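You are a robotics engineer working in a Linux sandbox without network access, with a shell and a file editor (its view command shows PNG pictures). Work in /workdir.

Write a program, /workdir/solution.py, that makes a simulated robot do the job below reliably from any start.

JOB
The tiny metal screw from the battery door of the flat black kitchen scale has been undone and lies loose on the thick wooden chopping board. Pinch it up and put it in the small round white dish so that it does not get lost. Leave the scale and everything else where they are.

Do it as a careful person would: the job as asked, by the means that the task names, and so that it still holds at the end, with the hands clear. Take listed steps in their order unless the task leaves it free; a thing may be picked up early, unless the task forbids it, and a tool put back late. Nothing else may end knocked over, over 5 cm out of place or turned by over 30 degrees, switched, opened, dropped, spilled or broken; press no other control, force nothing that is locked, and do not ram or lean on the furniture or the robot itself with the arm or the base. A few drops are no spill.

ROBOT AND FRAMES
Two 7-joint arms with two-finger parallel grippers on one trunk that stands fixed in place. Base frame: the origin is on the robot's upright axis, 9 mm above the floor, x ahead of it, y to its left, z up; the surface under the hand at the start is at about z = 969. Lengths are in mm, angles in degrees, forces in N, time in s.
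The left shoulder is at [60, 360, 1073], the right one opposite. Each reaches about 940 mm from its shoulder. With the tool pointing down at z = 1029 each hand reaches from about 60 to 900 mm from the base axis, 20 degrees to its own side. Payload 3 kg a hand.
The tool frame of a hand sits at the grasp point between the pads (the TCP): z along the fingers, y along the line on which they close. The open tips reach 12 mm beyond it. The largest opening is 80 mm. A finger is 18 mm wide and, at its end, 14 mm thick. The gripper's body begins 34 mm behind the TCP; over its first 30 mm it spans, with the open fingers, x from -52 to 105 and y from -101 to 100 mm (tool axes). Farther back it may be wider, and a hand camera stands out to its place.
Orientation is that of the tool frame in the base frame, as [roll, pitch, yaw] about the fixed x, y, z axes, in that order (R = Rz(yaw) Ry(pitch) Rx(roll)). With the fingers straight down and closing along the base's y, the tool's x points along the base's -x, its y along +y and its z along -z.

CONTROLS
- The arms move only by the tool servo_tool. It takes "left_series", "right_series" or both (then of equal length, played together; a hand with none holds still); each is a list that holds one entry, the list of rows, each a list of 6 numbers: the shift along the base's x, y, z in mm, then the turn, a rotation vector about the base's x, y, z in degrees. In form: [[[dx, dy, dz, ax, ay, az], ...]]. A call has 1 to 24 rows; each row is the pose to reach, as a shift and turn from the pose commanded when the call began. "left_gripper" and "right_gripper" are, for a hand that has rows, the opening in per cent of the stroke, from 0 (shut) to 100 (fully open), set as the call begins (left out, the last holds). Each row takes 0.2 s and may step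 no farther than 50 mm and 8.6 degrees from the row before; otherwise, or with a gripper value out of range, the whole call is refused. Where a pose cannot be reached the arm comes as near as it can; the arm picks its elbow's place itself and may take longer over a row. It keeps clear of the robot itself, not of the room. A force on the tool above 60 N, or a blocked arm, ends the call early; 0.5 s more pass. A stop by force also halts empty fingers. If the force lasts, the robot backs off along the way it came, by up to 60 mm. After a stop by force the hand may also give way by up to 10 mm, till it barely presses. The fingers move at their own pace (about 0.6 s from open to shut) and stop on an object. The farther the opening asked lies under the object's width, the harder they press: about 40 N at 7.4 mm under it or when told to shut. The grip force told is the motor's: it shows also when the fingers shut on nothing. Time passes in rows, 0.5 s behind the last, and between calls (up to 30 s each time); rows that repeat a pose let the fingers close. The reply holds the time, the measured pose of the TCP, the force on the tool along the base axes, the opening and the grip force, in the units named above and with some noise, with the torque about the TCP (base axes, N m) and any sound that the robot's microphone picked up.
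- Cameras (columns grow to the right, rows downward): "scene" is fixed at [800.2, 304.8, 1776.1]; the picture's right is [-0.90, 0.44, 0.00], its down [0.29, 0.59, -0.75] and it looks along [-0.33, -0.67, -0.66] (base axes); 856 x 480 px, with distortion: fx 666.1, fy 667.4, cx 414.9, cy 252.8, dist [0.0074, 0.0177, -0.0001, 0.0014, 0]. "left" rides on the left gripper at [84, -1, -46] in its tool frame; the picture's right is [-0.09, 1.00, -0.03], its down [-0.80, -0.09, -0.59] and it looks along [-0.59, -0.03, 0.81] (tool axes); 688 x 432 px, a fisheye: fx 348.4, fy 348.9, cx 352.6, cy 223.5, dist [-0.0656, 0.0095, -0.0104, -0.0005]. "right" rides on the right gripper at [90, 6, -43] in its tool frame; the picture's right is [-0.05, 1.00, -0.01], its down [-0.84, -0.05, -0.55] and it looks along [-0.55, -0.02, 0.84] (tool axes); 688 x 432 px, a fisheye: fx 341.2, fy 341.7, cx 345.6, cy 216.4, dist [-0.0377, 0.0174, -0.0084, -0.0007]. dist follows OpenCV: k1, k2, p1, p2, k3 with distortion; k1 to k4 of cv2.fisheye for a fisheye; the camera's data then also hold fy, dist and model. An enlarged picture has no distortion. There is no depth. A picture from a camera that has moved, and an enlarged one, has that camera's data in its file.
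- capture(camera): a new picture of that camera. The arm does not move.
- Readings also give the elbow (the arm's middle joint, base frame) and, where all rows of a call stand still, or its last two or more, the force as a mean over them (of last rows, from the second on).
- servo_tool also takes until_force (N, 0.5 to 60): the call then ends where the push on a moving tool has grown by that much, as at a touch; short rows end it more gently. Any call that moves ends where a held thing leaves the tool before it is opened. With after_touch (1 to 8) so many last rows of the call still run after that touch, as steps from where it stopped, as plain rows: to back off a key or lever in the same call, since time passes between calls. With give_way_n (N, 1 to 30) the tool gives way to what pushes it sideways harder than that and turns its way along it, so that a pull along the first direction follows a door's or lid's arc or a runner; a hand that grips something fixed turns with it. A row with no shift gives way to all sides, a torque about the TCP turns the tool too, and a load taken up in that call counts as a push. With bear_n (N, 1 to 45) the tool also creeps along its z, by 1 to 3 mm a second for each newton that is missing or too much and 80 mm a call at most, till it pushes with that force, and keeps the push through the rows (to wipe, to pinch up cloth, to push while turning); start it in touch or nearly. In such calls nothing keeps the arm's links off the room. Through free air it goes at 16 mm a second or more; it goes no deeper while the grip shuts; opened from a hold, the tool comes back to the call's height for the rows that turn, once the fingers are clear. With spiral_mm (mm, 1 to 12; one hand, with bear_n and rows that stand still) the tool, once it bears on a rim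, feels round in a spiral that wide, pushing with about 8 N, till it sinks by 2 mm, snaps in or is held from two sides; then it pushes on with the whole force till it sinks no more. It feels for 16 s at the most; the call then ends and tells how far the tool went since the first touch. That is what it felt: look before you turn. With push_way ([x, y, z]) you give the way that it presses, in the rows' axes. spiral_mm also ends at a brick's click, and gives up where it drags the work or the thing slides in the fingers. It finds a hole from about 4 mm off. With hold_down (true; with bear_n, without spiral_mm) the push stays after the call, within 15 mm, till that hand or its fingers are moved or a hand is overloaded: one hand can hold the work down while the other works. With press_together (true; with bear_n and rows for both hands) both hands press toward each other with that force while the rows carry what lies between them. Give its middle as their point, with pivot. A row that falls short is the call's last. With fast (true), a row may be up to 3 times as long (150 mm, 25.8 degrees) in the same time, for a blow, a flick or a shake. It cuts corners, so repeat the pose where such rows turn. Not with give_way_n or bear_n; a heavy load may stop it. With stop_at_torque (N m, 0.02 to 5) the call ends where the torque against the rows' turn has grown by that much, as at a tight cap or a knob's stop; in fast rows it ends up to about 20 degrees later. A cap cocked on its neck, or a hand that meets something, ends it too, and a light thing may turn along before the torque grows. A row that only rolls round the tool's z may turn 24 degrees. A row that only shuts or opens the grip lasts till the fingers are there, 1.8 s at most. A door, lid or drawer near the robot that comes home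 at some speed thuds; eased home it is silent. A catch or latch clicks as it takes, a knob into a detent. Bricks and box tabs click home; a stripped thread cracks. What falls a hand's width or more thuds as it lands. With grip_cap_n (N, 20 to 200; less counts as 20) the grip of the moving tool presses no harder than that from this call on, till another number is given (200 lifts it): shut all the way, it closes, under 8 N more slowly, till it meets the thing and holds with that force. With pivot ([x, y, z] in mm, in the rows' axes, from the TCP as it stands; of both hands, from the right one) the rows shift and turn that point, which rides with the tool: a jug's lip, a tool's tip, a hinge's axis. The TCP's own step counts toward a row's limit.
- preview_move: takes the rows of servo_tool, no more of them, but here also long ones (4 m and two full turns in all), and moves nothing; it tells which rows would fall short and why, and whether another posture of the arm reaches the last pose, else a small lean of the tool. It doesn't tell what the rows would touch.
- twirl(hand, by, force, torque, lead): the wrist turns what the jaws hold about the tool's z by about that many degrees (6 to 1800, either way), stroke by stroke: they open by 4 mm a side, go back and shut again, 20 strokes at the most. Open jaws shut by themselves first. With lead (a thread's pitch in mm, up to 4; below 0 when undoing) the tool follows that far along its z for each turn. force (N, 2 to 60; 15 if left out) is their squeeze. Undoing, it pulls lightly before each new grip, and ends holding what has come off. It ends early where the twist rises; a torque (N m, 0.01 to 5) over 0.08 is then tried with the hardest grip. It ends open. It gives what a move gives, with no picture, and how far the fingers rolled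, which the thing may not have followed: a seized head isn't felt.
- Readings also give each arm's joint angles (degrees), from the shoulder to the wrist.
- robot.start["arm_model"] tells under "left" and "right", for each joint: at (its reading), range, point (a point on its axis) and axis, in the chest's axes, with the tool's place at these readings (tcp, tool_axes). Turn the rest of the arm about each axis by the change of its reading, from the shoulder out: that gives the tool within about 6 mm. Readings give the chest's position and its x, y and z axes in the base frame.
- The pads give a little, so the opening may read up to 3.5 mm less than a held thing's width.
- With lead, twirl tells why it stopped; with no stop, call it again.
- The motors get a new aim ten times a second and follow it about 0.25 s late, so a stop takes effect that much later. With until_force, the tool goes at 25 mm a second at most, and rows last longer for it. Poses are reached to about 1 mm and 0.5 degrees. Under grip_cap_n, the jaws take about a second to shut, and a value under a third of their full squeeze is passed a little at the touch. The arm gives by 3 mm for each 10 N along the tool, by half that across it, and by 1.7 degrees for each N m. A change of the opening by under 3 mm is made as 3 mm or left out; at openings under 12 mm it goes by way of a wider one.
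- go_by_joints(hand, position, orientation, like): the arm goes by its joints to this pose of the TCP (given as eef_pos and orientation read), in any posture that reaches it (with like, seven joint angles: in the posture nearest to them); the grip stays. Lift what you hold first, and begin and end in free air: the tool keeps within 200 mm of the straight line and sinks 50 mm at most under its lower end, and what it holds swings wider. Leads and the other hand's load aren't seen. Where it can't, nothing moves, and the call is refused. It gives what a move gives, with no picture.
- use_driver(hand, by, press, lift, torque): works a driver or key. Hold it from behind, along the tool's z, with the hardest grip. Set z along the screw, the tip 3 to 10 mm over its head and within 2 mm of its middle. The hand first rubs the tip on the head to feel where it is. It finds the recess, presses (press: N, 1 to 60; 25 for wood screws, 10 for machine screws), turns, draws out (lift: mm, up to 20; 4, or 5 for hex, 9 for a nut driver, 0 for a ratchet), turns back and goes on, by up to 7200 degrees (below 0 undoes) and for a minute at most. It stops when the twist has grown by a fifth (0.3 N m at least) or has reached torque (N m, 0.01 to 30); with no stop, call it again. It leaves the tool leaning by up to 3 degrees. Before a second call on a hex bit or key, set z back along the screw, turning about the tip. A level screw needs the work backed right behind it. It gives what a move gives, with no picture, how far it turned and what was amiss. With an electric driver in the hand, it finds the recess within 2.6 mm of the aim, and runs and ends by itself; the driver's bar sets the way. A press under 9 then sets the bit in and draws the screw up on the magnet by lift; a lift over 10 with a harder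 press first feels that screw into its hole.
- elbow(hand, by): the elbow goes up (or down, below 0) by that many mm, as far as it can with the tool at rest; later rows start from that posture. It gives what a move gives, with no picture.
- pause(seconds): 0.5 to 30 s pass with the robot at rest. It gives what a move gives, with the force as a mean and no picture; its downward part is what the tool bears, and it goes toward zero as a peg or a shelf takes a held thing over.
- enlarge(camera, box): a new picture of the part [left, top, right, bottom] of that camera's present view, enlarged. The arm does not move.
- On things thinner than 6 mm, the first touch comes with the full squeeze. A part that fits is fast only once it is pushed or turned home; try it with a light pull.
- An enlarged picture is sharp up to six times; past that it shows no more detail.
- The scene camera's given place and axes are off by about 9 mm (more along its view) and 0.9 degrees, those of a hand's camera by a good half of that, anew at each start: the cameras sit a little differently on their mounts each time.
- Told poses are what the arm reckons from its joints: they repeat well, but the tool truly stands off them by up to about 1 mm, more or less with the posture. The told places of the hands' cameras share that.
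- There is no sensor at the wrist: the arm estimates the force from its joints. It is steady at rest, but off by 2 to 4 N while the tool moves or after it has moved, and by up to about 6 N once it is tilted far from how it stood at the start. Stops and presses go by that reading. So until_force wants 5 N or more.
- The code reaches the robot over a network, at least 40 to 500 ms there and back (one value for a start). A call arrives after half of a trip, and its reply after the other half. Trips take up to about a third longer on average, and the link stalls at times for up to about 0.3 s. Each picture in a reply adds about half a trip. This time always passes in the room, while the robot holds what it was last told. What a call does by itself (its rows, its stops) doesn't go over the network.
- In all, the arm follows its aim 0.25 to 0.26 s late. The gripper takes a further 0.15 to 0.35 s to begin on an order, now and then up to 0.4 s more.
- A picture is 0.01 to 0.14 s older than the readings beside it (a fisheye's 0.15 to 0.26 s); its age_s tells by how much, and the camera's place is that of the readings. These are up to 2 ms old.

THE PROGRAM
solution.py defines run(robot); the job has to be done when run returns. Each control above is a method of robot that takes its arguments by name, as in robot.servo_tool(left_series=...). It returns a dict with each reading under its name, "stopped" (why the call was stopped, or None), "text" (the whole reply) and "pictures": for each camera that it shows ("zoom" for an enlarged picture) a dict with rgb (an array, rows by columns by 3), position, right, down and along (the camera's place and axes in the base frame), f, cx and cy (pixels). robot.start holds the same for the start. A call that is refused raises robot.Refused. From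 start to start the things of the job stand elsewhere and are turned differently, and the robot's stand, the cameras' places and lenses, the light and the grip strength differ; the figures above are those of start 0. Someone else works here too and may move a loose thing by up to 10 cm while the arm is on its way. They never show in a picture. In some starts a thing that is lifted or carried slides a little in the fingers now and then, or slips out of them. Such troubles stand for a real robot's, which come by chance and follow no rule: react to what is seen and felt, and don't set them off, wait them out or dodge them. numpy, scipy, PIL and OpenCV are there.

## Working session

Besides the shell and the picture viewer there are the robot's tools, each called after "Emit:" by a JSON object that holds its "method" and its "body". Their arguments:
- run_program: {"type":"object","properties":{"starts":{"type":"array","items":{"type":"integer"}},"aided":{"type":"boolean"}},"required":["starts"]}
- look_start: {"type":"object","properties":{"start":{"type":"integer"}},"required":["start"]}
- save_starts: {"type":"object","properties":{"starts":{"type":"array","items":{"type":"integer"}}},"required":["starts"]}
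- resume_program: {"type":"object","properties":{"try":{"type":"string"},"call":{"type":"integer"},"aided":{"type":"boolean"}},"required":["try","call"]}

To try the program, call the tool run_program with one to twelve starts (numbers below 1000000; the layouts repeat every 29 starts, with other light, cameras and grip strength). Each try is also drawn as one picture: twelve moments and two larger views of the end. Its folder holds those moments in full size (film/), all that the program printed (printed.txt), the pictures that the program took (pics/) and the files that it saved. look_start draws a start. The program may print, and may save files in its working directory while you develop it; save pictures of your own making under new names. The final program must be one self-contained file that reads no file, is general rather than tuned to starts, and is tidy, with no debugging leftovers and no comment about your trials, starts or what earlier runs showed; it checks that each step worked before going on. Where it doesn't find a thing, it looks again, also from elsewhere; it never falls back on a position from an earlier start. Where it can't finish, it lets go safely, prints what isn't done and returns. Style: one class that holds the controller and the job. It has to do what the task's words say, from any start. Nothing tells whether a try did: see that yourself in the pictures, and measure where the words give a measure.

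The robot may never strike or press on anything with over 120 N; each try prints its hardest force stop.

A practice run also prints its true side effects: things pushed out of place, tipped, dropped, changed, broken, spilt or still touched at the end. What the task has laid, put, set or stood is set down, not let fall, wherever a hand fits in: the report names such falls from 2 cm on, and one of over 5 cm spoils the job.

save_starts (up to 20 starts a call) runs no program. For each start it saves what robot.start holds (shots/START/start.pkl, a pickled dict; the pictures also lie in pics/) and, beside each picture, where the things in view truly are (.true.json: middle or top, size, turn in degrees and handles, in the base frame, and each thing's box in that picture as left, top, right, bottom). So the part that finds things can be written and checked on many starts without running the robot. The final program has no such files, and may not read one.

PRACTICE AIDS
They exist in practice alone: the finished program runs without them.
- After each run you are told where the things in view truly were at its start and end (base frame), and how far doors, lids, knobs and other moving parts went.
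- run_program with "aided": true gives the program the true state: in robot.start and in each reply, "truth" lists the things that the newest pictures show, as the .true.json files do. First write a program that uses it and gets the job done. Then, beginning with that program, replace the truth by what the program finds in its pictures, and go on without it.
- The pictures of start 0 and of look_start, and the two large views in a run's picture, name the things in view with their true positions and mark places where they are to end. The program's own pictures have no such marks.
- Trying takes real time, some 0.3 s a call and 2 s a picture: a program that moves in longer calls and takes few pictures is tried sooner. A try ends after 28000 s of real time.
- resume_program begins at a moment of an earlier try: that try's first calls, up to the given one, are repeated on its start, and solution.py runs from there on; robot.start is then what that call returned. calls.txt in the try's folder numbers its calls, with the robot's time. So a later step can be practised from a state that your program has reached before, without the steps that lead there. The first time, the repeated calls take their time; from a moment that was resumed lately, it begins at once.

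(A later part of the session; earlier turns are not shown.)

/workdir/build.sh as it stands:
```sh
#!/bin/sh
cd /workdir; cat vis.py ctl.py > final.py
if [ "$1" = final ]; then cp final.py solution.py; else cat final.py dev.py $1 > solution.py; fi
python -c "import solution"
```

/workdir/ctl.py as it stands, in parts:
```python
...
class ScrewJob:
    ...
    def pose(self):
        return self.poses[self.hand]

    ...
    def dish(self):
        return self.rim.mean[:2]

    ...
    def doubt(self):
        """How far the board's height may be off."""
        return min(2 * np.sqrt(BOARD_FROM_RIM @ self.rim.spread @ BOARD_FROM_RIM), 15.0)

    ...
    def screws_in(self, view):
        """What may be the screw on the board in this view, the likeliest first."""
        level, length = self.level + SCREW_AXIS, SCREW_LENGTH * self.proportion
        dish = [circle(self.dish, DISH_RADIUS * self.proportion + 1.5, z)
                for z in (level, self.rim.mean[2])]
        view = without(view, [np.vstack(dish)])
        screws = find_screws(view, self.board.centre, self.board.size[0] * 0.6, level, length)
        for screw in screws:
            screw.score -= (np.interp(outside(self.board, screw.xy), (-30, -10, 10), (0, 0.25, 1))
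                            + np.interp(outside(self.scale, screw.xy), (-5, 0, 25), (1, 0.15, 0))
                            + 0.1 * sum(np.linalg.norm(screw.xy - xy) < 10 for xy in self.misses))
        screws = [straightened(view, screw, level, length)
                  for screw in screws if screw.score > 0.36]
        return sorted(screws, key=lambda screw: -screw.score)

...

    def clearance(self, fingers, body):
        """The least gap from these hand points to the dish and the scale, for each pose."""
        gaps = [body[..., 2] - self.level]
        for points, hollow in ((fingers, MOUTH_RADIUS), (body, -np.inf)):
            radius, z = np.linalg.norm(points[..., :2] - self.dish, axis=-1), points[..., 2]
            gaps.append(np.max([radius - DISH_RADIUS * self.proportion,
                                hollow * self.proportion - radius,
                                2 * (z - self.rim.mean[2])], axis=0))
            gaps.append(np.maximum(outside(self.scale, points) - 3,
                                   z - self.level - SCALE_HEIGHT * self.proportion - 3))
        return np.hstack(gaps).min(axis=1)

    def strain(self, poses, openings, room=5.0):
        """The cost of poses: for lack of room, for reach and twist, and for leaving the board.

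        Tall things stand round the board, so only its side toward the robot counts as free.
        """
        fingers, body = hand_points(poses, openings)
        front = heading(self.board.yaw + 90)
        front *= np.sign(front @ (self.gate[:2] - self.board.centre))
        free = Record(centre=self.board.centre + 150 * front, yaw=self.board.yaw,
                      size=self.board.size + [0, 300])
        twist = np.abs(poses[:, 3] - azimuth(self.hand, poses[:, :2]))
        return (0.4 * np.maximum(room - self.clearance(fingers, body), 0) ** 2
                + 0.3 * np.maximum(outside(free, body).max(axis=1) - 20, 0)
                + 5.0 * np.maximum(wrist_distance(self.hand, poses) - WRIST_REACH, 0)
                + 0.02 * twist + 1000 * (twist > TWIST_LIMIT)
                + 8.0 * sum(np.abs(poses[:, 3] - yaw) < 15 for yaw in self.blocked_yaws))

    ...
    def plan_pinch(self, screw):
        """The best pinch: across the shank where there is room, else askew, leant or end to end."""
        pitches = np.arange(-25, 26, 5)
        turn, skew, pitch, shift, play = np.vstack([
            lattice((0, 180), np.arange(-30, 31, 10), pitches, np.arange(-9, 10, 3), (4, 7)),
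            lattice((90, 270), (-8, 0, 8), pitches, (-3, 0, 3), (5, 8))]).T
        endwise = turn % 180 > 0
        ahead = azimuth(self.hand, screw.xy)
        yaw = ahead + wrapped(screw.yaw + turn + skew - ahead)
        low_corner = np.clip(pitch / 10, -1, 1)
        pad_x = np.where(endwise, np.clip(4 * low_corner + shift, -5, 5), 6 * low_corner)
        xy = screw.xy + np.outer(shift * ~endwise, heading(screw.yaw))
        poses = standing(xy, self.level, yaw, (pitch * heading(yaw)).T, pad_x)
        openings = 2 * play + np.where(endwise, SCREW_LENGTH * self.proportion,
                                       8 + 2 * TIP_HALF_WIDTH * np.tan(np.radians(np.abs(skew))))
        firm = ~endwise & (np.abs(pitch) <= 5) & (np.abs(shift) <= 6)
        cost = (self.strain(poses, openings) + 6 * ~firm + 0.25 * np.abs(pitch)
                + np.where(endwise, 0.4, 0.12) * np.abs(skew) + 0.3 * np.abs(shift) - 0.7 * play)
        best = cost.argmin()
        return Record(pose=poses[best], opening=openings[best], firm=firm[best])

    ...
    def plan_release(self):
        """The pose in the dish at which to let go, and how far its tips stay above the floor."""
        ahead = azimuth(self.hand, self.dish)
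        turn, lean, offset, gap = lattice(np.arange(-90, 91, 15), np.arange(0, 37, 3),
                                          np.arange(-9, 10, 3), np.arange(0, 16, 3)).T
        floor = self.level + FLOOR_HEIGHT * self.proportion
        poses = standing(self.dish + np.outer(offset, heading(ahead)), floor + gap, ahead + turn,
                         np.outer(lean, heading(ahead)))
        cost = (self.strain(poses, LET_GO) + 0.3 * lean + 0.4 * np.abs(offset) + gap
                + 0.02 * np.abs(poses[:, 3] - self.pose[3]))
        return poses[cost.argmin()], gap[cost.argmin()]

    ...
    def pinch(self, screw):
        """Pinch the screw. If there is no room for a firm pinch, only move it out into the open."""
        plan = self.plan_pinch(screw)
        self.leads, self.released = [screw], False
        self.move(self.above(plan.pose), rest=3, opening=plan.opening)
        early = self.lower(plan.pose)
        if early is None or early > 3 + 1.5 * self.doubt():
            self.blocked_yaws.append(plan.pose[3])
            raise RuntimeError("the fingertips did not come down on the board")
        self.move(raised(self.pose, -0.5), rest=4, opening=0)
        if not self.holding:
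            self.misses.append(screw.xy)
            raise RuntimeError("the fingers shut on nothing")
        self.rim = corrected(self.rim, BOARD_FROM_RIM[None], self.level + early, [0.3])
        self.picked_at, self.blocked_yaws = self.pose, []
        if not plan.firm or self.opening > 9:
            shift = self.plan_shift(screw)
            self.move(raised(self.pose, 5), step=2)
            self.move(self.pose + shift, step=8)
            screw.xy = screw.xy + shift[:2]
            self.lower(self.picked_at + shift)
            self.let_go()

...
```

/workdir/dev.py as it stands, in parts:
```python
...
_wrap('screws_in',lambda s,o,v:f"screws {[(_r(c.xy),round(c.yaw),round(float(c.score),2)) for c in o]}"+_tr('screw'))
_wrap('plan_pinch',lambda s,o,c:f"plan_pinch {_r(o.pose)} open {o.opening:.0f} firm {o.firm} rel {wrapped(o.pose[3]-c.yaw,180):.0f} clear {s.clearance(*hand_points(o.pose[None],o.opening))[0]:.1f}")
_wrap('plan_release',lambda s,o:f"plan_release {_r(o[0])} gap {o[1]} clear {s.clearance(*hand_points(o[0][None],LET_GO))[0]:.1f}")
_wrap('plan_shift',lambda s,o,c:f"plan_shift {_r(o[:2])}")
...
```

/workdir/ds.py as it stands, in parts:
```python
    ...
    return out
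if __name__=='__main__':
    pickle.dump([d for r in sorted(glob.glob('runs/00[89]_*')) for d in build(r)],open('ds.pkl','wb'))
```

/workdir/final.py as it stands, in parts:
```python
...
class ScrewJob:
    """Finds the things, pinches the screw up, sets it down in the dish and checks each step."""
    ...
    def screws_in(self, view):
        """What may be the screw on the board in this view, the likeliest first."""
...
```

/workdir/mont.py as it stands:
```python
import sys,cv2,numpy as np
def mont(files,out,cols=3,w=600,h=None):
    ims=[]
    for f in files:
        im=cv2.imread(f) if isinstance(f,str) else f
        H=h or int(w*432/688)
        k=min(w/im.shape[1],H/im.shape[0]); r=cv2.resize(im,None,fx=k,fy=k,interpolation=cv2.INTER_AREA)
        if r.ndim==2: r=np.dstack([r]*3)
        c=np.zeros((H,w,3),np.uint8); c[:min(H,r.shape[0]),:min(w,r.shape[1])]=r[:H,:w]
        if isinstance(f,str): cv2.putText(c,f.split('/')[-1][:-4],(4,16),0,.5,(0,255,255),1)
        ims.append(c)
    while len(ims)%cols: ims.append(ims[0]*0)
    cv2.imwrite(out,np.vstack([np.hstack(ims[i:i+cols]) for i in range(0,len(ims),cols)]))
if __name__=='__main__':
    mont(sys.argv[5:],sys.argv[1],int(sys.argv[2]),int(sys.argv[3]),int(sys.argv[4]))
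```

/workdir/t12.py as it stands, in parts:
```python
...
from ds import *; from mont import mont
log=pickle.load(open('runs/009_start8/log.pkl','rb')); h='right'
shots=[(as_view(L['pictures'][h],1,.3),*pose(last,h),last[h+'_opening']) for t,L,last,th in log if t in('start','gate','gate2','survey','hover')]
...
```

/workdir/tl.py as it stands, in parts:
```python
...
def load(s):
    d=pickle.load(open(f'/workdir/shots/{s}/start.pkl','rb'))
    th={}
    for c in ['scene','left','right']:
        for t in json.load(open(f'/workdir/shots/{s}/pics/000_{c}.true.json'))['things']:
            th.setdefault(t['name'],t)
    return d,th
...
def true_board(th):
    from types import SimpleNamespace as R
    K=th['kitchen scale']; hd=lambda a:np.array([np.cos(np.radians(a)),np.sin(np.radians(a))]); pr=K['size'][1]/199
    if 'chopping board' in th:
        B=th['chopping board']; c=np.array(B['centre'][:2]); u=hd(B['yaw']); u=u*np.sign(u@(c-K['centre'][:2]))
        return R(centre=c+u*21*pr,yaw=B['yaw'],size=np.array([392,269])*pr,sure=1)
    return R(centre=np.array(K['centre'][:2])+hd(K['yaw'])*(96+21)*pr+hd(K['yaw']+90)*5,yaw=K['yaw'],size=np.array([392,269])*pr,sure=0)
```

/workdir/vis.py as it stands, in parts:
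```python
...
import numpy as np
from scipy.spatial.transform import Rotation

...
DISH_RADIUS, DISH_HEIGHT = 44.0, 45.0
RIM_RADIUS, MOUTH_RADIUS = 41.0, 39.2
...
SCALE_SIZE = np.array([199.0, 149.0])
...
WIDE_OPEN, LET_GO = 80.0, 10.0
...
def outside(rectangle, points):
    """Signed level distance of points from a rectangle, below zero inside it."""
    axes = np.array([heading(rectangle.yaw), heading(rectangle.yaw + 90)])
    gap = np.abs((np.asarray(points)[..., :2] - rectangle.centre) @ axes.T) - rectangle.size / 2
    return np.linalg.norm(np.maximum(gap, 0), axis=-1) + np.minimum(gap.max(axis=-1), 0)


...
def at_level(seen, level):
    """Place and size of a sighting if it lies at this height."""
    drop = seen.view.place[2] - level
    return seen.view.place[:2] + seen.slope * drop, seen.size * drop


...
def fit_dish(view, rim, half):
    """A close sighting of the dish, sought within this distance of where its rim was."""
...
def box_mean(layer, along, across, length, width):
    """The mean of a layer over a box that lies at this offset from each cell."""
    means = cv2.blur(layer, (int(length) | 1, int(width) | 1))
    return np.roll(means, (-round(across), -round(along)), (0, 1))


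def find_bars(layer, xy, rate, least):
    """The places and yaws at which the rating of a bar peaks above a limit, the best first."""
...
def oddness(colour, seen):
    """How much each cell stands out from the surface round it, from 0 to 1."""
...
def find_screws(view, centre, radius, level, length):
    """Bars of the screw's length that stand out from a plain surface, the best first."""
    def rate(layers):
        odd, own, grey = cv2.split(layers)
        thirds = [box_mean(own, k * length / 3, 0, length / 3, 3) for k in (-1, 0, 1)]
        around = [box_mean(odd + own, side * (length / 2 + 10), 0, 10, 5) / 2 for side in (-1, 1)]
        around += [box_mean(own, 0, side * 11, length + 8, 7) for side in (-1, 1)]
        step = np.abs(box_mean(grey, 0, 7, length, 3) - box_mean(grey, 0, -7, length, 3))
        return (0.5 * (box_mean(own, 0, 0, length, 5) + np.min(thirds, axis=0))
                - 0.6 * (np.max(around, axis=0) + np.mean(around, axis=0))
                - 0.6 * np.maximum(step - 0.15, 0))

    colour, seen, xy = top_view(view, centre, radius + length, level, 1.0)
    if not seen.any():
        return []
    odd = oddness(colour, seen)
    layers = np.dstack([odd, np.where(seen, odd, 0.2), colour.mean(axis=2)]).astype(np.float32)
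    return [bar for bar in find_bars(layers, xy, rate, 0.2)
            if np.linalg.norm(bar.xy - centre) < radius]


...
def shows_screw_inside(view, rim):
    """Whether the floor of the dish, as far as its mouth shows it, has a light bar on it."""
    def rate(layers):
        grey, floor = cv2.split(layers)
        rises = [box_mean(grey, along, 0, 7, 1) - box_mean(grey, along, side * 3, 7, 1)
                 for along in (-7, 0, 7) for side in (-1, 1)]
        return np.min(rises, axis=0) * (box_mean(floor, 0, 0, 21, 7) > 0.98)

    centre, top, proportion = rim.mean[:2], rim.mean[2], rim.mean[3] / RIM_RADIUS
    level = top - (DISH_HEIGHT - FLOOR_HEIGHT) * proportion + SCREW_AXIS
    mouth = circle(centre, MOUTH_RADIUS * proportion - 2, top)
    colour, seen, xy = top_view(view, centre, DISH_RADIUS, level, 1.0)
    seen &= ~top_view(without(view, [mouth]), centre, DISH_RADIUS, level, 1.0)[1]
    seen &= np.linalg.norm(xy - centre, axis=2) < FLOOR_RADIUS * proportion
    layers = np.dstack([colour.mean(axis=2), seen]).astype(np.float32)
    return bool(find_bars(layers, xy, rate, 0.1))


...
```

```bash
cd /workdir && cat runs/010_start0/txt.txt; echo; grep -v ' move ' runs/010_start16/txt.txt; echo; head -42 runs/010_start26/txt.txt
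```

```text
workplace [799.0, -275.3, 1078.7, 44.1] level 1030.3 n 2
  t4.6 move [357.4, 92.5, 1372.1, 0.0, 0.0, 0.0] err [-0.1, 0.1, 0.4, 0.1, 0.0, -0.0] F[1.1, -1.1, -1.7] o79.9  
  t6.9 move [421.5, -318.6, 1342.8, 6.5, 0.0, 0.0] err [-0.2, -0.3, -0.3, -0.0, 0.0, -0.0] F[-1.5, -1.5, -0.1] o79.9  
dish True 0.75 [801.0, -274.6, 1078.5, 44.1] level 1030.1 doubt 15.0 p 1.075 TRUE [807.0, -276.0, 1052.0] -38.0
screws [([674.4, -225.7], 39, 0.71)] TRUE [678.0, -227.0, 1031.0] -50.0
  t11.8 move [421.5, -318.6, 1112.1, 6.5, 0.0, 0.0] err [-0.2, -0.6, -0.3, 0.1, 0.0, -0.0] F[0.0, -1.4, 0.7] o79.9  
survey right board [679.0, -284.1] 45.0 scale [607.8, -378.4] mount [-3.6, -1.5, 5.4, -0.2, -0.0, 0.1]
plan_pinch [674.4, -225.7, 1042.1, 39.1, 0.0, 0.0] open 22 firm True rel 0 clear 4.0
  t15.1 move [674.4, -225.7, 1112.1, 39.1, 0.0, 0.0] err [-0.1, -0.3, 0.1, 0.1, -0.0, 0.0] F[-2.0, -2.5, -0.6] o79.9  
dish False 0.40 [801.0, -274.6, 1078.5, 44.1] level 1030.1 doubt 15.0 p 1.075 TRUE [807.0, -276.0, 1052.0] -38.0
screws [([676.0, -227.3], 40, 0.73)] TRUE [678.0, -227.0, 1031.0] -50.0
plan_pinch [673.7, -229.2, 1042.1, 39.9, 0.0, 0.0] open 22 firm True rel 0 clear 4.7
  t18.4 move [673.7, -229.2, 1111.5, 39.9, 0.0, 0.0] err [-0.0, -0.3, 0.1, -0.2, -0.0, 0.0] F[-2.1, -0.9, -0.8] o21.6  
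  t21.2 move [673.7, -229.2, 1069.6, 39.9, 0.0, 0.0] err [0.1, -0.1, 0.2, -0.2, -0.0, 0.0] F[-1.7, -0.7, 0.3] o21.6  
  t29.7 move [673.7, -229.2, 1014.6, 39.9, 0.0, 0.0] err [0.2, -0.5, 25.4, -0.2, -0.0, 0.0] F[-1.6, -0.8, 0.5] o21.6 TOUCH 
lower -2.1274874832649857
  t31.9 move [673.9, -229.7, 1039.5, 39.7, 0.0, 0.0] err [0.0, 0.1, 0.4, 0.0, -0.0, 0.0] F[-2.0, 0.2, 2.3] o2.9  
  t33.6 move [673.9, -229.7, 1095.2, 39.7, 0.0, 0.0] err [-0.4, -0.2, -0.1, -0.0, -0.0, 0.0] F[-1.0, -0.9, -0.5] o2.9  
plan_release [803.9, -274.3, 1044.3, -8.4, 0.0, 0.0] gap 0.0 clear 3.4
  t37.0 move [803.9, -274.3, 1095.2, -8.4, 0.0, 0.0] err [-0.2, 0.3, -0.2, 0.1, -0.1, 0.0] F[-2.6, -0.8, -0.6] o2.9  
dish True 0.64 [804.2, -274.0, 1076.2, 44.0] level 1028.0 doubt 0.6 p 1.072 TRUE [807.0, -276.0, 1052.0] -38.0
plan_release [804.2, -274.0, 1044.3, -8.4, 0.0, 0.0] gap 0.0 clear 4.1
  t39.5 move [804.2, -274.0, 1094.8, -8.4, 0.0, 0.0] err [-0.5, 0.0, 0.2, 0.1, -0.1, 0.0] F[-2.4, -0.7, -0.6] o2.9  
  t42.2 move [804.2, -274.0, 1050.2, -8.4, 0.0, 0.0] err [-0.5, 0.1, -0.5, 0.1, -0.1, 0.0] F[-2.7, -1.0, -0.1] o2.9  
  t45.3 move [804.2, -274.0, 1038.4, -8.4, 0.0, 0.0] err [0.0, 0.3, 5.4, 0.1, -0.1, 0.0] F[-1.7, -1.3, 0.4] o2.9 TOUCH 
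lower -0.46710899573099596
  t46.2 move [804.2, -273.7, 1044.8, -8.3, -0.1, 0.0] err [0.0, 0.0, -0.1, 0.0, 0.0, 0.0] F[-1.6, -0.8, 0.3] o2.9  
  t48.0 move [804.2, -273.7, 1044.8, -8.3, -0.1, 0.0] err [0.0, 0.1, 0.0, -0.0, 0.0, 0.0] F[-1.6, -0.8, 0.3] o9.4  
  t49.7 move [804.2, -273.7, 1094.9, -8.3, -0.1, 0.0] err [-0.4, 0.1, 0.2, -0.0, 0.0, 0.0] F[-2.1, -2.1, 0.8] o9.4  
  t51.3 move [804.1, -281.8, 1110.0, -8.3, 0.0, 0.0] err [-0.5, -0.1, 0.1, 0.0, 0.1, -0.0] F[-1.8, -1.5, -0.7] o79.9  
dish True 0.63 [805.9, -274.6, 1076.2, 44.0] level 1028.0 doubt 0.6 p 1.072 TRUE [807.0, -276.0, 1052.0] -38.0
in dish True
  t56.5 move [421.5, -318.6, 1112.1, 6.5, 0.0, 0.0] err [-0.5, 0.4, 0.6, 0.2, -0.0, 0.1] F[-0.4, -0.8, 0.0] o79.9  

workplace [745.1, 418.6, 1071.5, 44.0] level 1023.2 n 3
dish True 0.71 [748.7, 418.3, 1071.5, 44.0] level 1023.2 doubt 11.9 p 1.074 TRUE [749.0, 414.0, 1048.0] 104.0
screws [([643.5, 411.6], 87, 0.69), ([564.9, 324.6], 88, 0.37)] TRUE [646.0, 408.0, 1028.0] 176.0
survey left board [681.7, 340.9] 88.5 scale [715.6, 218.9] mount [6.1, -1.7, -12.1, 0.3, -0.0, -0.2]
plan_pinch [643.5, 411.6, 1035.2, -2.8, 0.0, -0.0] open 50 firm False rel 90 clear 5.7
dish True 0.72 [748.8, 415.6, 1072.2, 44.0] level 1024.0 doubt 8.6 p 1.072 TRUE [749.0, 414.0, 1048.0] 104.0
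screws [([645.3, 407.6], 89, 0.78), ([570.3, 538.6], 81, 0.37)] TRUE [646.0, 408.0, 1028.0] 176.0
plan_pinch [645.3, 407.6, 1036.0, -0.7, 0.0, -0.0] open 50 firm False rel -90 clear 4.9
lower 0.4411207009056852
plan_shift [-49.5, -49.5]
lower 0.5
plan_pinch [595.8, 358.1, 1036.4, 89.3, 0.0, 0.0] open 22 firm True rel -0 clear 17.6
dish True 0.69 [745.8, 412.2, 1072.4, 43.8] level 1024.4 doubt 0.6 p 1.068 TRUE [749.0, 414.0, 1048.0] 104.0
screws [([595.7, 353.7], 86, 0.77)] TRUE [594.0, 358.0, 1027.0] 176.0
plan_pinch [595.7, 353.7, 1036.4, 85.8, 0.0, 0.0] open 22 firm True rel 0 clear 20.2
lower 0.10826088219982921
plan_release [745.8, 412.1, 1040.7, 34.3, 0.0, 0.0] gap 0.0 clear 4.5
dish True 0.66 [746.6, 413.9, 1072.3, 43.6] level 1024.4 doubt 0.4 p 1.064 TRUE [749.0, 414.0, 1048.0] 104.0
plan_release [746.6, 413.9, 1040.7, 4.5, 0.0, 0.0] gap 0.0 clear 4.7
lower 0.2009867085080259
dish True 0.62 [748.6, 414.6, 1072.4, 43.7] level 1024.4 doubt 0.4 p 1.065 TRUE [749.0, 414.0, 1048.0] 104.0
in dish True

workplace [558.7, 344.1, 934.2, 38.6] level 891.9 n 3
  t5.8 move [342.6, -76.9, 1259.9, -0.1, 0.0, 0.0] err [-0.1, -0.1, 0.0, 0.0, 0.0, 0.1] F[-1.4, -0.5, 0.5] o79.9  
  t8.4 move [369.8, 350.2, 1161.7, -1.8, 0.0, 0.0] err [-0.4, 0.0, 0.1, 0.1, -0.1, 0.1] F[0.6, -0.5, 0.2] o79.9  
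dish True 0.60 [558.5, 345.1, 934.0, 38.5] level 891.8 doubt 11.0 p 0.938 TRUE [561.0, 345.0, 917.0] 111.0
screws [([578.5, 287.4], 172, 0.68)] TRUE [581.0, 287.0, 900.0] -99.0
  t13.5 move [369.8, 350.2, 973.8, -1.8, 0.0, 0.0] err [-0.3, -0.1, 0.2, 0.0, -0.1, 0.1] F[0.6, -1.2, 0.6] o79.9  
survey left board [644.0, 258.7] 100.5 scale [677.5, 156.5] mount [1.6, -1.6, -4.8, -0.5, -0.0, 0.4]
plan_pinch [584.5, 286.6, 903.8, -38.1, 0.0, -0.0] open 32 firm True rel -30 clear 4.7
  t16.8 move [578.5, 287.4, 973.8, 6.9, 0.0, 0.0] err [-0.1, -0.4, 0.3, 0.2, -0.1, -0.0] F[-0.8, -0.7, -0.3] o79.9  
dish True 0.62 [561.1, 345.9, 935.4, 38.3] level 893.3 doubt 7.3 p 0.935 TRUE [561.0, 345.0, 917.0] 111.0
screws [([581.5, 286.5], 170, 0.62), ([553.5, 302.6], 160, 0.37)] TRUE [581.0, 287.0, 900.0] -99.0
plan_pinch [584.4, 286.0, 905.3, -40.2, 0.0, -0.0] open 32 firm True rel -30 clear 4.9
  t21.3 move [584.4, 286.0, 960.6, -40.2, 0.0, 0.0] err [-0.0, -0.3, 0.2, 0.1, -0.1, -0.2] F[0.5, -1.7, 0.8] o32.6  
  t23.9 move [584.4, 286.0, 921.2, -40.2, 0.0, 0.0] err [0.1, 0.3, -0.2, 0.1, -0.1, -0.2] F[0.1, -1.6, 1.3] o32.6  
  t29.2 move [584.4, 286.0, 889.4, -40.2, 0.0, 0.0] err [0.2, -0.2, 18.9, 0.1, -0.1, -0.2] F[0.0, -1.6, 1.8] o32.4 TOUCH 
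lower 2.9993080859406973
  t31.5 move [584.6, 285.8, 907.8, -40.1, -0.1, -0.2] err [0.2, 0.1, 0.5, -0.0, 0.1, 0.0] F[-0.5, -1.5, 4.1] o5.5  
  t33.3 move [584.6, 285.8, 956.5, -40.1, -0.1, -0.2] err [-0.4, -0.1, -0.1, -0.0, 0.1, -0.1] F[-0.2, -1.6, -0.6] o5.5  
plan_release [559.2, 344.0, 912.0, -1.8, 0.0, -0.0] gap 0.0 clear 4.1
  t36.4 move [559.2, 344.0, 956.5, -1.8, 0.0, 0.0] err [-0.3, 0.0, -0.1, -0.1, -0.4, 0.2] F[1.3, -2.0, 0.5] o5.5  
dish True 0.68 [559.8, 346.0, 937.8, 37.9] level 896.3 doubt 0.6 p 0.923 TRUE [561.0, 345.0, 917.0] 111.0
plan_release [559.8, 346.0, 912.0, -1.6, 0.0, -0.0] gap 0.0 clear 4.1
  t39.2 move [559.8, 346.0, 956.4, -1.6, 0.0, 0.0] err [-0.1, -0.3, -0.1, -0.3, -0.4, 0.2] F[-0.9, -1.5, 1.0] o5.5  
  t41.8 move [559.8, 346.0, 917.9, -1.6, 0.0, 0.0] err [0.0, -0.2, -0.5, -0.3, -0.4, 0.2] F[0.7, -1.1, 0.2] o5.5  
  t44.5 move [559.8, 346.0, 906.1, -1.6, 0.0, 0.0] err [-0.2, -0.1, 5.9, -0.3, -0.4, 0.2] F[-0.8, -0.7, 0.7] o5.5 TOUCH 
lower 0.027323757290446338
  t45.5 move [559.6, 345.9, 913.0, -1.9, -0.4, 0.2] err [0.3, -0.3, 0.1, -0.0, 0.0, 0.0] F[-0.1, -1.4, 1.0] o5.5  
  t47.5 move [559.6, 345.9, 913.0, -1.9, -0.4, 0.2] err [0.3, -0.3, 0.1, -0.0, 0.0, 0.0] F[-0.2, -1.4, 1.1] o12.5  
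  t49.2 move [559.6, 345.9, 956.6, -1.9, -0.4, 0.2] err [0.0, -0.1, 0.6, 0.0, 0.3, -0.0] F[0.0, -1.9, -0.3] o12.5  
  t51.0 move [589.8, 345.0, 978.3, -1.9, 0.0, 0.0] err [-0.5, 0.1, -0.4, 0.0, 0.2, -0.0] F[0.2, -0.6, 0.1] o79.7  
dish True 0.51 [559.1, 347.0, 937.7, 37.8] level 896.3 doubt 0.6 p 0.921 TRUE [562.0, 345.0, 917.0] 111.0
screws [([541.9, 297.5], 120, 0.42)] TRUE [553.0, 346.0, 903.0] -91.0
  t56.4 move [570.3, 374.8, 978.3, 68.1, 0.0, 0.0] err [-0.0, 0.5, 0.1, -0.1, 0.4, 0.4] F[-0.1, -1.7, 0.5] o79.7  
dish True 0.67 [559.5, 345.2, 937.8, 37.8] level 896.3 doubt 0.6 p 0.923 TRUE [562.0, 345.0, 917.0] 111.0
screws [([548.7, 302.8], 150, 0.56)] TRUE [553.0, 346.0, 903.0] -91.0
in dish False
plan_pinch [548.7, 302.8, 908.3, -10.0, 0.0, -0.0] open 29 firm True rel 20 clear 3.8
  t60.8 move [548.7, 302.8, 978.3, 5.0, 0.0, 0.0] err [0.1, 0.2, 0.3, 0.0, 0.4, 0.3] F[0.6, -1.1, -0.1] o79.7  
dish True 0.62 [558.3, 344.3, 937.8, 37.8] level 896.3 doubt 0.6 p 0.922 TRUE [562.0, 345.0, 917.0] 111.0
screws [([548.7, 301.8], 150, 0.37)] TRUE [553.0, 346.0, 903.0] -91.0
plan_pinch [548.7, 301.8, 908.3, -10.0, 0.0, -0.0] open 29 firm True rel 20 clear 4.3
  t64.0 move [548.7, 301.8, 956.4, -10.0, 0.0, 0.0] err [-0.2, 0.2, 0.0, 0.0, 0.4, 0.0] F[0.4, -0.9, 0.5] o28.3  
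```

```bash
cd /workdir && sed -n 43,52p runs/010_start26/txt.txt | cut -c1-170; ls runs/010_start26/pics | grep png | head -12 | tr '\n' ' '; python mont.py v/a.png 3 560 352 $(ls runs/010_start26/pics/*.png | grep -v 000_ | sed -n 3,8p)
```

```text
  t66.9 move [548.7, 301.8, 914.2, -10.0, 0.0, 0.0] err [0.1, 0.0, -0.4, 0.0, 0.4, 0.0] F[0.4, -1.4, 1.0] o28.3  
  t69.1 move [548.7, 301.8, 902.4, -10.0, 0.0, 0.0] err [0.2, 0.2, 9.6, 0.0, 0.3, 0.0] F[-0.3, -1.4, 1.4] o28.3 TOUCH 
lower 3.724086106980053
  t71.5 move [548.9, 302.0, 911.5, -10.0, 0.3, 0.0] err [0.7, 0.1, 1.5, -0.1, 0.2, 0.7] F[0.6, -1.9, 4.4] o3.8  
  t73.4 move [548.9, 302.0, 957.7, -10.0, 0.3, 0.0] err [-0.6, -0.5, 0.2, -0.0, -0.0, -0.1] F[0.4, -1.5, -1.4] o3.6  
plan_release [556.8, 343.6, 913.8, -1.9, 0.0, -0.0] gap 0.0 clear 3.6
  t76.0 move [556.8, 343.6, 957.7, -1.9, 0.0, 0.0] err [-0.3, -0.6, -0.1, -0.0, -0.0, -0.2] F[-0.2, -1.5, -0.3] o3.6  
dish False 0.27 [556.8, 343.6, 939.1, 37.4] level 898.1 doubt 0.4 p 0.912 TRUE [558.0, 381.0, 958.0] 127.0
plan_release [556.8, 343.6, 913.8, -1.9, 0.0, -0.0] gap 0.0 clear 3.6
  t79.6 move [516.8, 344.9, 980.1, -1.9, 0.0, 0.0] err [-0.8, -0.2, -0.5, -0.0, -0.0, -0.2] F[0.1, -0.8, -0.9] o3.6  
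000_left.png 000_right.png 000_scene.png 004_left.png 005_zoom.png 009_left.png 020_left.png 031_left.png 034_left.png 036_left.png 046_left.png 048_left.png 
```

View /workdir/v/a.png

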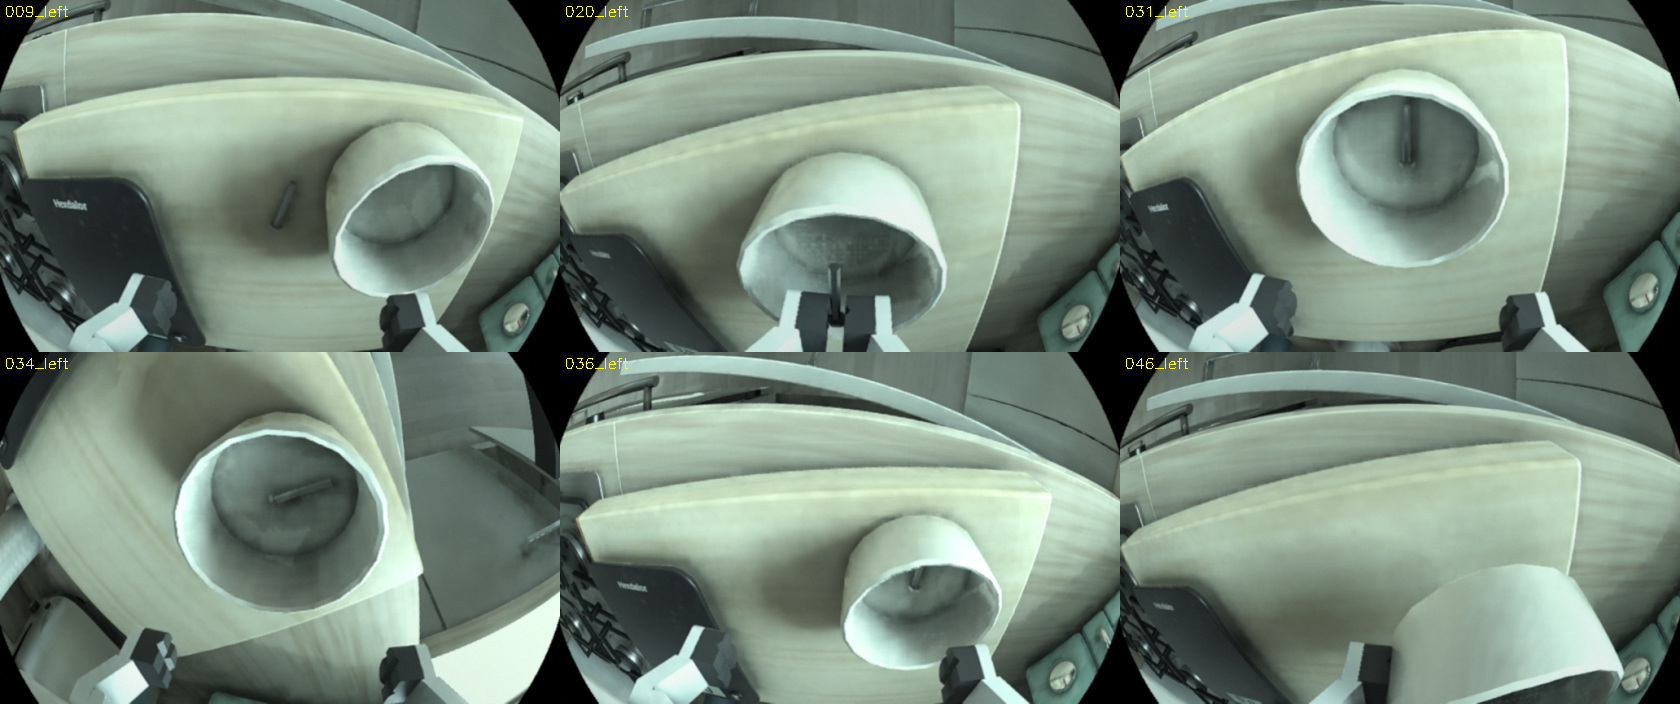

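```bash
cd /workdir && export OMP_NUM_THREADS=1 OPENBLAS_NUM_THREADS=1 && cat > replay.py <<'E'
"""replay.py runs/X ... : replays a run with its own solution.py and stores the views with the state (views.pkl)."""
import sys,pickle,importlib.util,os,copy,tempfile
def replay(run):
    run=os.path.abspath(run); L=pickle.load(open(run+'/log.pkl','rb'))
    sp=importlib.util.spec_from_file_location('s',run+'/solution.py'); m=importlib.util.module_from_spec(sp); sp.loader.exec_module(m)
    class F:
        start=L[0][2]; Refused=KeyboardInterrupt; i=0
        def __getattr__(s,n):
            def f(**k):
                s.i+=1; assert L[s.i][0]==n; return L[s.i][2]
            return f
    V=[]; g=m.ScrewJob.track_dish
    def td(s,v,*a,**k):
        o=g(s,v,*a,**k); V.append(dict(run=run.split('/')[-1],view=v,found=o,rim=copy.deepcopy(s.rim),job=s,holding=s.holding,th=copy.deepcopy(m._TH),call=len(m._L)-1)); return o
    m.ScrewJob.track_dish=td; m.print=lambda *a:0
    os.chdir(tempfile.mkdtemp()); m.run(F()); os.system('rm -f log.pkl'); os.chdir('/workdir')
    for d in V: j=d.pop('job'); d.update(board=j.board,scale=j.scale)
    pickle.dump(V,open(run+'/views.pkl','wb'))
if __name__=='__main__':
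    from multiprocessing import Pool
    with Pool(2) as p: p.map(replay,sys.argv[1:],1)
E
python replay.py runs/010_*; cat > vs.py <<'E'
import pickle,glob,numpy as np,os
from final import *; from tl import true_board
def old():
    if os.path.exists('old.pkl'): return pickle.load(open('old.pkl','rb'))
    o=[]
    for d in pickle.load(open('ds.pkl','rb')):
        if d['tag'] not in('zoom','survey','hover','after','after2'): continue
        th=d['th']; K=th['kitchen scale']; pr=K['size'][1]/199; rim=Record(mean=np.r_[th['ramekin']['centre'][:2],th['ramekin']['foot_top_z'][1],41*pr])
        g=fit_dish(d['view'],rim,45)
        if g.score>.42: rim.mean[:2]=at_level(g,rim.mean[2])[0]
        o.append(dict(run=d['run'][5:],call=d['tag'],view=d['view'],found=g.score>.42,rim=rim,holding=False,th=th,board=true_board(th),scale=Record(centre=np.array(K['centre'][:2]),yaw=K['yaw']+90,size=SCALE_SIZE*pr)))
    pickle.dump(o,open('old.pkl','wb')); return o
def views():
    V=old()+[d for f in sorted(glob.glob('runs/*/views.pkl')) for d in pickle.load(open(f,'rb'))]
    return [d for d in V if not d['holding'] and d['th']]
def job(d):
    j=ScrewJob.__new__(ScrewJob); j.rim=d['rim']; j.board=d['board']; j.scale=d['scale']; j.misses=[]; j.released=False; return j
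def f(i):
    d=V[i]; j=job(d); S=np.array(d['th']['screw']['centre']); ins=np.linalg.norm(S[:2]-d['th']['ramekin']['centre'][:2])<35
    r=j.screws_in(d['view']); good=[c.score for c in r if np.linalg.norm(c.xy-S[:2])<18]; bad=[c for c in r if np.linalg.norm(c.xy-S[:2])>=18]
    import final; fb=final.find_bars; sc=[]
    def spy(l,xy,rate,least): o=fb(l,xy,rate,0.); sc.append(o[0].score if o else 0); return o
    final.find_bars=spy; shows_screw_inside(d['view'],d['rim']); final.find_bars=fb
    b=bad[0] if bad else None
    return dict(n=f"{d['run']}/{d['call']}",ins=ins,good=max(good,default=0),bad=b.score if b else 0,where=(round(outside(j.board,b.xy)),round(outside(j.scale,b.xy)),round(np.linalg.norm(b.xy-j.dish)-44*j.proportion)) if b else 0,dish=sc[0]*d['found'],cam=np.linalg.norm(d['view'].place[:2]-j.dish))
if __name__=='__main__':
    from multiprocessing import Pool
    cv2.setNumThreads(1); V=views()
    with Pool(2) as p: R=p.map(f,range(len(V)))
    print(len(R),'weak true',[(r['n'],round(float(r['good']),2)) for r in sorted((r for r in R if not r['ins']),key=lambda r:r['good'])[:8]])
    print('false',[(r['n'],round(float(r['bad']),2),r['where']) for r in sorted(R,key=lambda r:-r['bad'])[:8] if r['bad']])
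    print('inside weak',[(r['n'],round(float(r['dish']),2),round(r['cam'])) for r in sorted((r for r in R if r['ins']),key=lambda r:r['dish'])[:8]])
    print('inside false',[(r['n'],round(float(r['dish']),2),round(r['cam'])) for r in sorted((r for r in R if not r['ins']),key=lambda r:-r['dish'])[:5]])
E
python vs.py; python - <<'E'
s=open('vis.py').read()
s=s.replace("from scipy.spatial","from scipy.ndimage import distance_transform_edt\nfrom scipy.spatial")
s=s.replace('''    odd = oddness(colour, seen)
    layers = np.dstack([odd, np.where(seen, odd, 0.2), colour.mean(axis=2)]).astype(np.float32)
''','''    nearest_seen = tuple(distance_transform_edt(~seen, return_indices=True)[1])
    layers = np.dstack([oddness(colour, seen), oddness(colour[nearest_seen], seen) * seen + 0.2 * ~seen,
                        colour[nearest_seen].mean(axis=2)]).astype(np.float32)
''')
s=s.replace("has a light bar on it","has a thin bar on it")
s=s.replace('''        rises = [box_mean(grey, along, 0, 7, 1) - box_mean(grey, along, side * 3, 7, 1)
                 for along in (-7, 0, 7) for side in (-1, 1)]
        return np.min(rises, axis=0) * (box_mean(floor, 0, 0, 21, 7) > 0.98)
''','''        rises = [box_mean(grey, along, 0, 7, 1) - box_mean(grey, along, side * 3, 7, 1)
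                 for along in (-7, 0, 7) for side in (-1, 1)]
        lighter, darker = np.min(rises, axis=0), -np.max(rises, axis=0)
        return np.maximum(lighter, darker) * (box_mean(floor, 0, 0, 21, 7) > 0.98)
''')
open('vis.py','w').write(s)
E
./build.sh; python vs.py
```

```text
84 weak true [('009_start23/survey', 0.49), ('009_start23/hover', 0.53), ('009_start26/survey', 0.57), ('010_start26/7', 0.62), ('009_start2/survey', 0.67), ('009_start26/zoom', 0.68), ('010_start26/4', 0.68), ('009_start16/zoom', 0.68)]
false [('009_start24/after2', 0.62, (-97, 89, 3)), ('010_start26/25', 0.56, (-43, 97, 3)), ('008_start3/after2', 0.51, (-90, 58, 3)), ('009_start5/survey', 0.45, (-37, 125, 3)), ('009_start26/after2', 0.45, (-119, 96, 3)), ('008_start1/after2', 0.44, (-88, 124, 4)), ('008_start11/zoom', 0.42, (-69, 156, 4)), ('010_start26/23', 0.42, (-35, 94, 12))]
inside weak [('009_start5/after', 0.0, 105), ('010_start26/27', 0.02, 106), ('010_start26/23', 0.02, 55), ('009_start26/after', 0.03, 88), ('010_start26/25', 0.08, 54), ('009_start23/after', 0.1, 101), ('008_start1/after', 0.11, 96), ('009_start26/after2', 0.16, 66)]
inside false [('008_start3/zoom', 0.02, 204), ('010_start26/7', 0.02, 95), ('009_start23/zoom', 0.01, 300), ('009_start2/survey', 0.01, 119), ('009_start19/hover', 0.01, 116)]
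84 weak true [('009_start23/survey', 0.52), ('009_start23/hover', 0.55), ('009_start26/survey', 0.59), ('010_start26/7', 0.65), ('009_start2/survey', 0.67), ('009_start16/zoom', 0.68), ('010_start16/4', 0.69), ('009_start5/hover', 0.69)]
false [('010_start16/4', 0.37, (-31, 51, 159)), ('010_start16/7', 0.37, (-20, 241, 170))]
inside weak [('009_start5/after', 0.0, 105), ('010_start26/27', 0.05, 106), ('008_start1/after', 0.11, 96), ('009_start23/after', 0.15, 101), ('009_start26/after2', 0.16, 66), ('009_start26/after', 0.17, 88), ('010_start26/25', 0.18, 54), ('009_start18/after', 0.2, 93)]
inside false [('010_start26/7', 0.03, 95), ('008_start3/zoom', 0.02, 204), ('009_start23/zoom', 0.01, 300), ('009_start2/survey', 0.01, 119), ('009_start9/zoom', 0.01, 366)]
```

```bash
cd /workdir && export OMP_NUM_THREADS=1 OPENBLAS_NUM_THREADS=1 && python - <<'E'
s=open('vis.py').read()
s=s.replace("find_bars(layers, xy, rate, 0.1))","find_bars(layers, xy, rate, 0.08))")
s=s.replace('''    nearest_seen = tuple(distance_transform_edt(~seen, return_indices=True)[1])
    layers = np.dstack([oddness(colour, seen), oddness(colour[nearest_seen], seen) * seen + 0.2 * ~seen,
                        colour[nearest_seen].mean(axis=2)]).astype(np.float32)
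''','''    filled = colour[tuple(distance_transform_edt(~seen, return_indices=True)[1])]
    layers = np.dstack([oddness(colour, seen), np.where(seen, oddness(filled, seen), 0.2),
                        filled.mean(axis=2)]).astype(np.float32)
''')
open('vis.py','w').write(s)
s=open('ctl.py').read()
s=s.replace('''            screw.score -= (np.interp(outside(self.board, screw.xy), (-30, -10, 10), (0, 0.25, 1))
                            + np.interp(outside(self.scale, screw.xy), (-5, 0, 25), (1, 0.15, 0))
                            + 0.1 * sum(np.linalg.norm(screw.xy - xy) < 10 for xy in self.misses))
''','''            off_dish = np.linalg.norm(screw.xy - self.dish) - DISH_RADIUS * self.proportion
            misses = sum(np.linalg.norm(screw.xy - xy) < 10 for xy in self.misses)
            screw.score -= (np.interp(outside(self.board, screw.xy), (-30, -10, 10), (0, 0.25, 1))
                            + np.interp(outside(self.scale, screw.xy), (-5, 0, 25), (1, 0.15, 0))
                            + np.interp(off_dish, (0, 3, 8), (1, 0.1, 0))
                            + 0.1 * misses + 0.15 * self.released)
''').replace("screw.score > 0.36]","screw.score > 0.38]")
s=s.replace('''        gaps = [body[..., 2] - self.level]
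        for points, hollow in ((fingers, MOUTH_RADIUS), (body, -np.inf)):''','''        gaps = [body[..., 2] - self.level]
        for points, hollow in ((fingers, MOUTH_RADIUS if inside else -np.inf), (body, -np.inf)):''')
s=s.replace("def clearance(self, fingers, body):","def clearance(self, fingers, body, inside=False):")
s=s.replace('''"""The least gap from these hand points to the dish and the scale, for each pose."""''','''"""The hand's least gap to dish and scale, with the fingers inside or outside the dish."""''')
s=s.replace("def strain(self, poses, openings, room=5.0):","def strain(self, poses, openings, room=5.0, inside=False):").replace("self.clearance(fingers, body), 0)","self.clearance(fingers, body, inside), 0)")
s=s.replace('''self.strain(poses, LET_GO) + 0.3 * lean + 0.4 * np.abs(offset) + gap''','''self.strain(poses, LET_GO, inside=True) + 0.3 * lean + 0.4 * np.abs(offset) + gap''')
s=s.replace("firm=firm[best])","firm=firm[best], cost=cost[best])")
s=s.replace('''        self.leads, self.released = [screw], False
''','''        self.leads = [screw]
        if plan.cost > 70:
            self.misses.append(screw.xy)
            raise RuntimeError("the hand has no room at the screw")
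''')
s=s.replace("self.picked_at, self.blocked_yaws = self.pose, []","self.picked_at, self.blocked_yaws, self.released = self.pose, [], False")
s=s.replace("early > 3 + 1.5 * self.doubt()","early > 2 + 1.5 * self.doubt()")
open('ctl.py','w').write(s)
s=open('dev.py').read()
s=s.replace("LET_GO))[0]","LET_GO),True)[0]").replace("firm {o.firm} ","firm {o.firm} cost {o.cost:.0f} ")
open('dev.py','w').write(s)
E
./build.sh; cat > sm.py <<'E'
"""sm.py runs/X...: one-line summary per aided run."""
import sys,re,ast,numpy as np
for r in sys.argv[1:]:
    T=open(r+'/txt.txt').read().split('\n'); o=[]; last=None
    lv=[float(x) for l in T for x in re.findall(r'level ([\d.]+)',l)]
    for i,l in enumerate(T):
        if l.startswith('dish'):
            m=re.match(r'dish (\w+) (\S+) (\[.*?\]).*?(?:TRUE (\[.*?\]).*)?$',l); e=np.array(eval(m[3])[:2])-eval(m[4] or m[3])[:2]
            o.append(f"d{'' if m[1]=='True' else 'X'}{m[2][1:]}/{np.hypot(*e):.0f}")
        elif l.startswith('screws'):
            m=re.match(r'screws (\[.*?\])(?: TRUE (\[.*?\]).*)?$',l); c=eval(m[1])
            o.append('s'+','.join(f"{str(k[2])[1:]}/{np.hypot(*(np.array(k[0])-(eval(m[2])[:2] if m[2] else k[0]))):.0f}" for k in c[:2]))
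        elif l.startswith('plan_pinch'):
            p=eval(re.search(r'\[.*?\]',l)[0]); last=f"P(y{p[3]:.0f} ln{np.hypot(*p[4:]):.0f} "+re.sub(r'(\w) (-?\d)',r'\1\2',l[l.index('open'):]).replace('firm True ','').replace('firm False','WEAK')+')'
        elif l.startswith('plan_release'):
            p=eval(re.search(r'\[.*?\]',l)[0]); last=f"R(y{p[3]:.0f} ln{np.hypot(*p[4:]):.0f} "+re.sub(r'(\w) (-?\d)',r'\1\2',l[l.index('gap'):])+')'
            if 'gap0.0' not in last: o.append(last)
        elif l.startswith('plan_shift'): last='SHIFT'+l[11:]
        elif l.startswith('lower'): o.append(f"{last}>{l[6:10]} "+(re.search(r'o[\d.]+',T[i+1]) or [''])[0])
        elif l.startswith('in dish') or l.startswith('!!') or 'Error' in l or 'leant' in l or 'sound' in l: o.append('<'+(l if not l.startswith('  t') else l[l.index('[(') :])[:60]+'>')
    print(r[5:],f"dz {lv[0]-lv[-1]:.0f},{lv[1]-lv[-1]:.0f}",' '.join(o))
E
```

```text
(no output)
```

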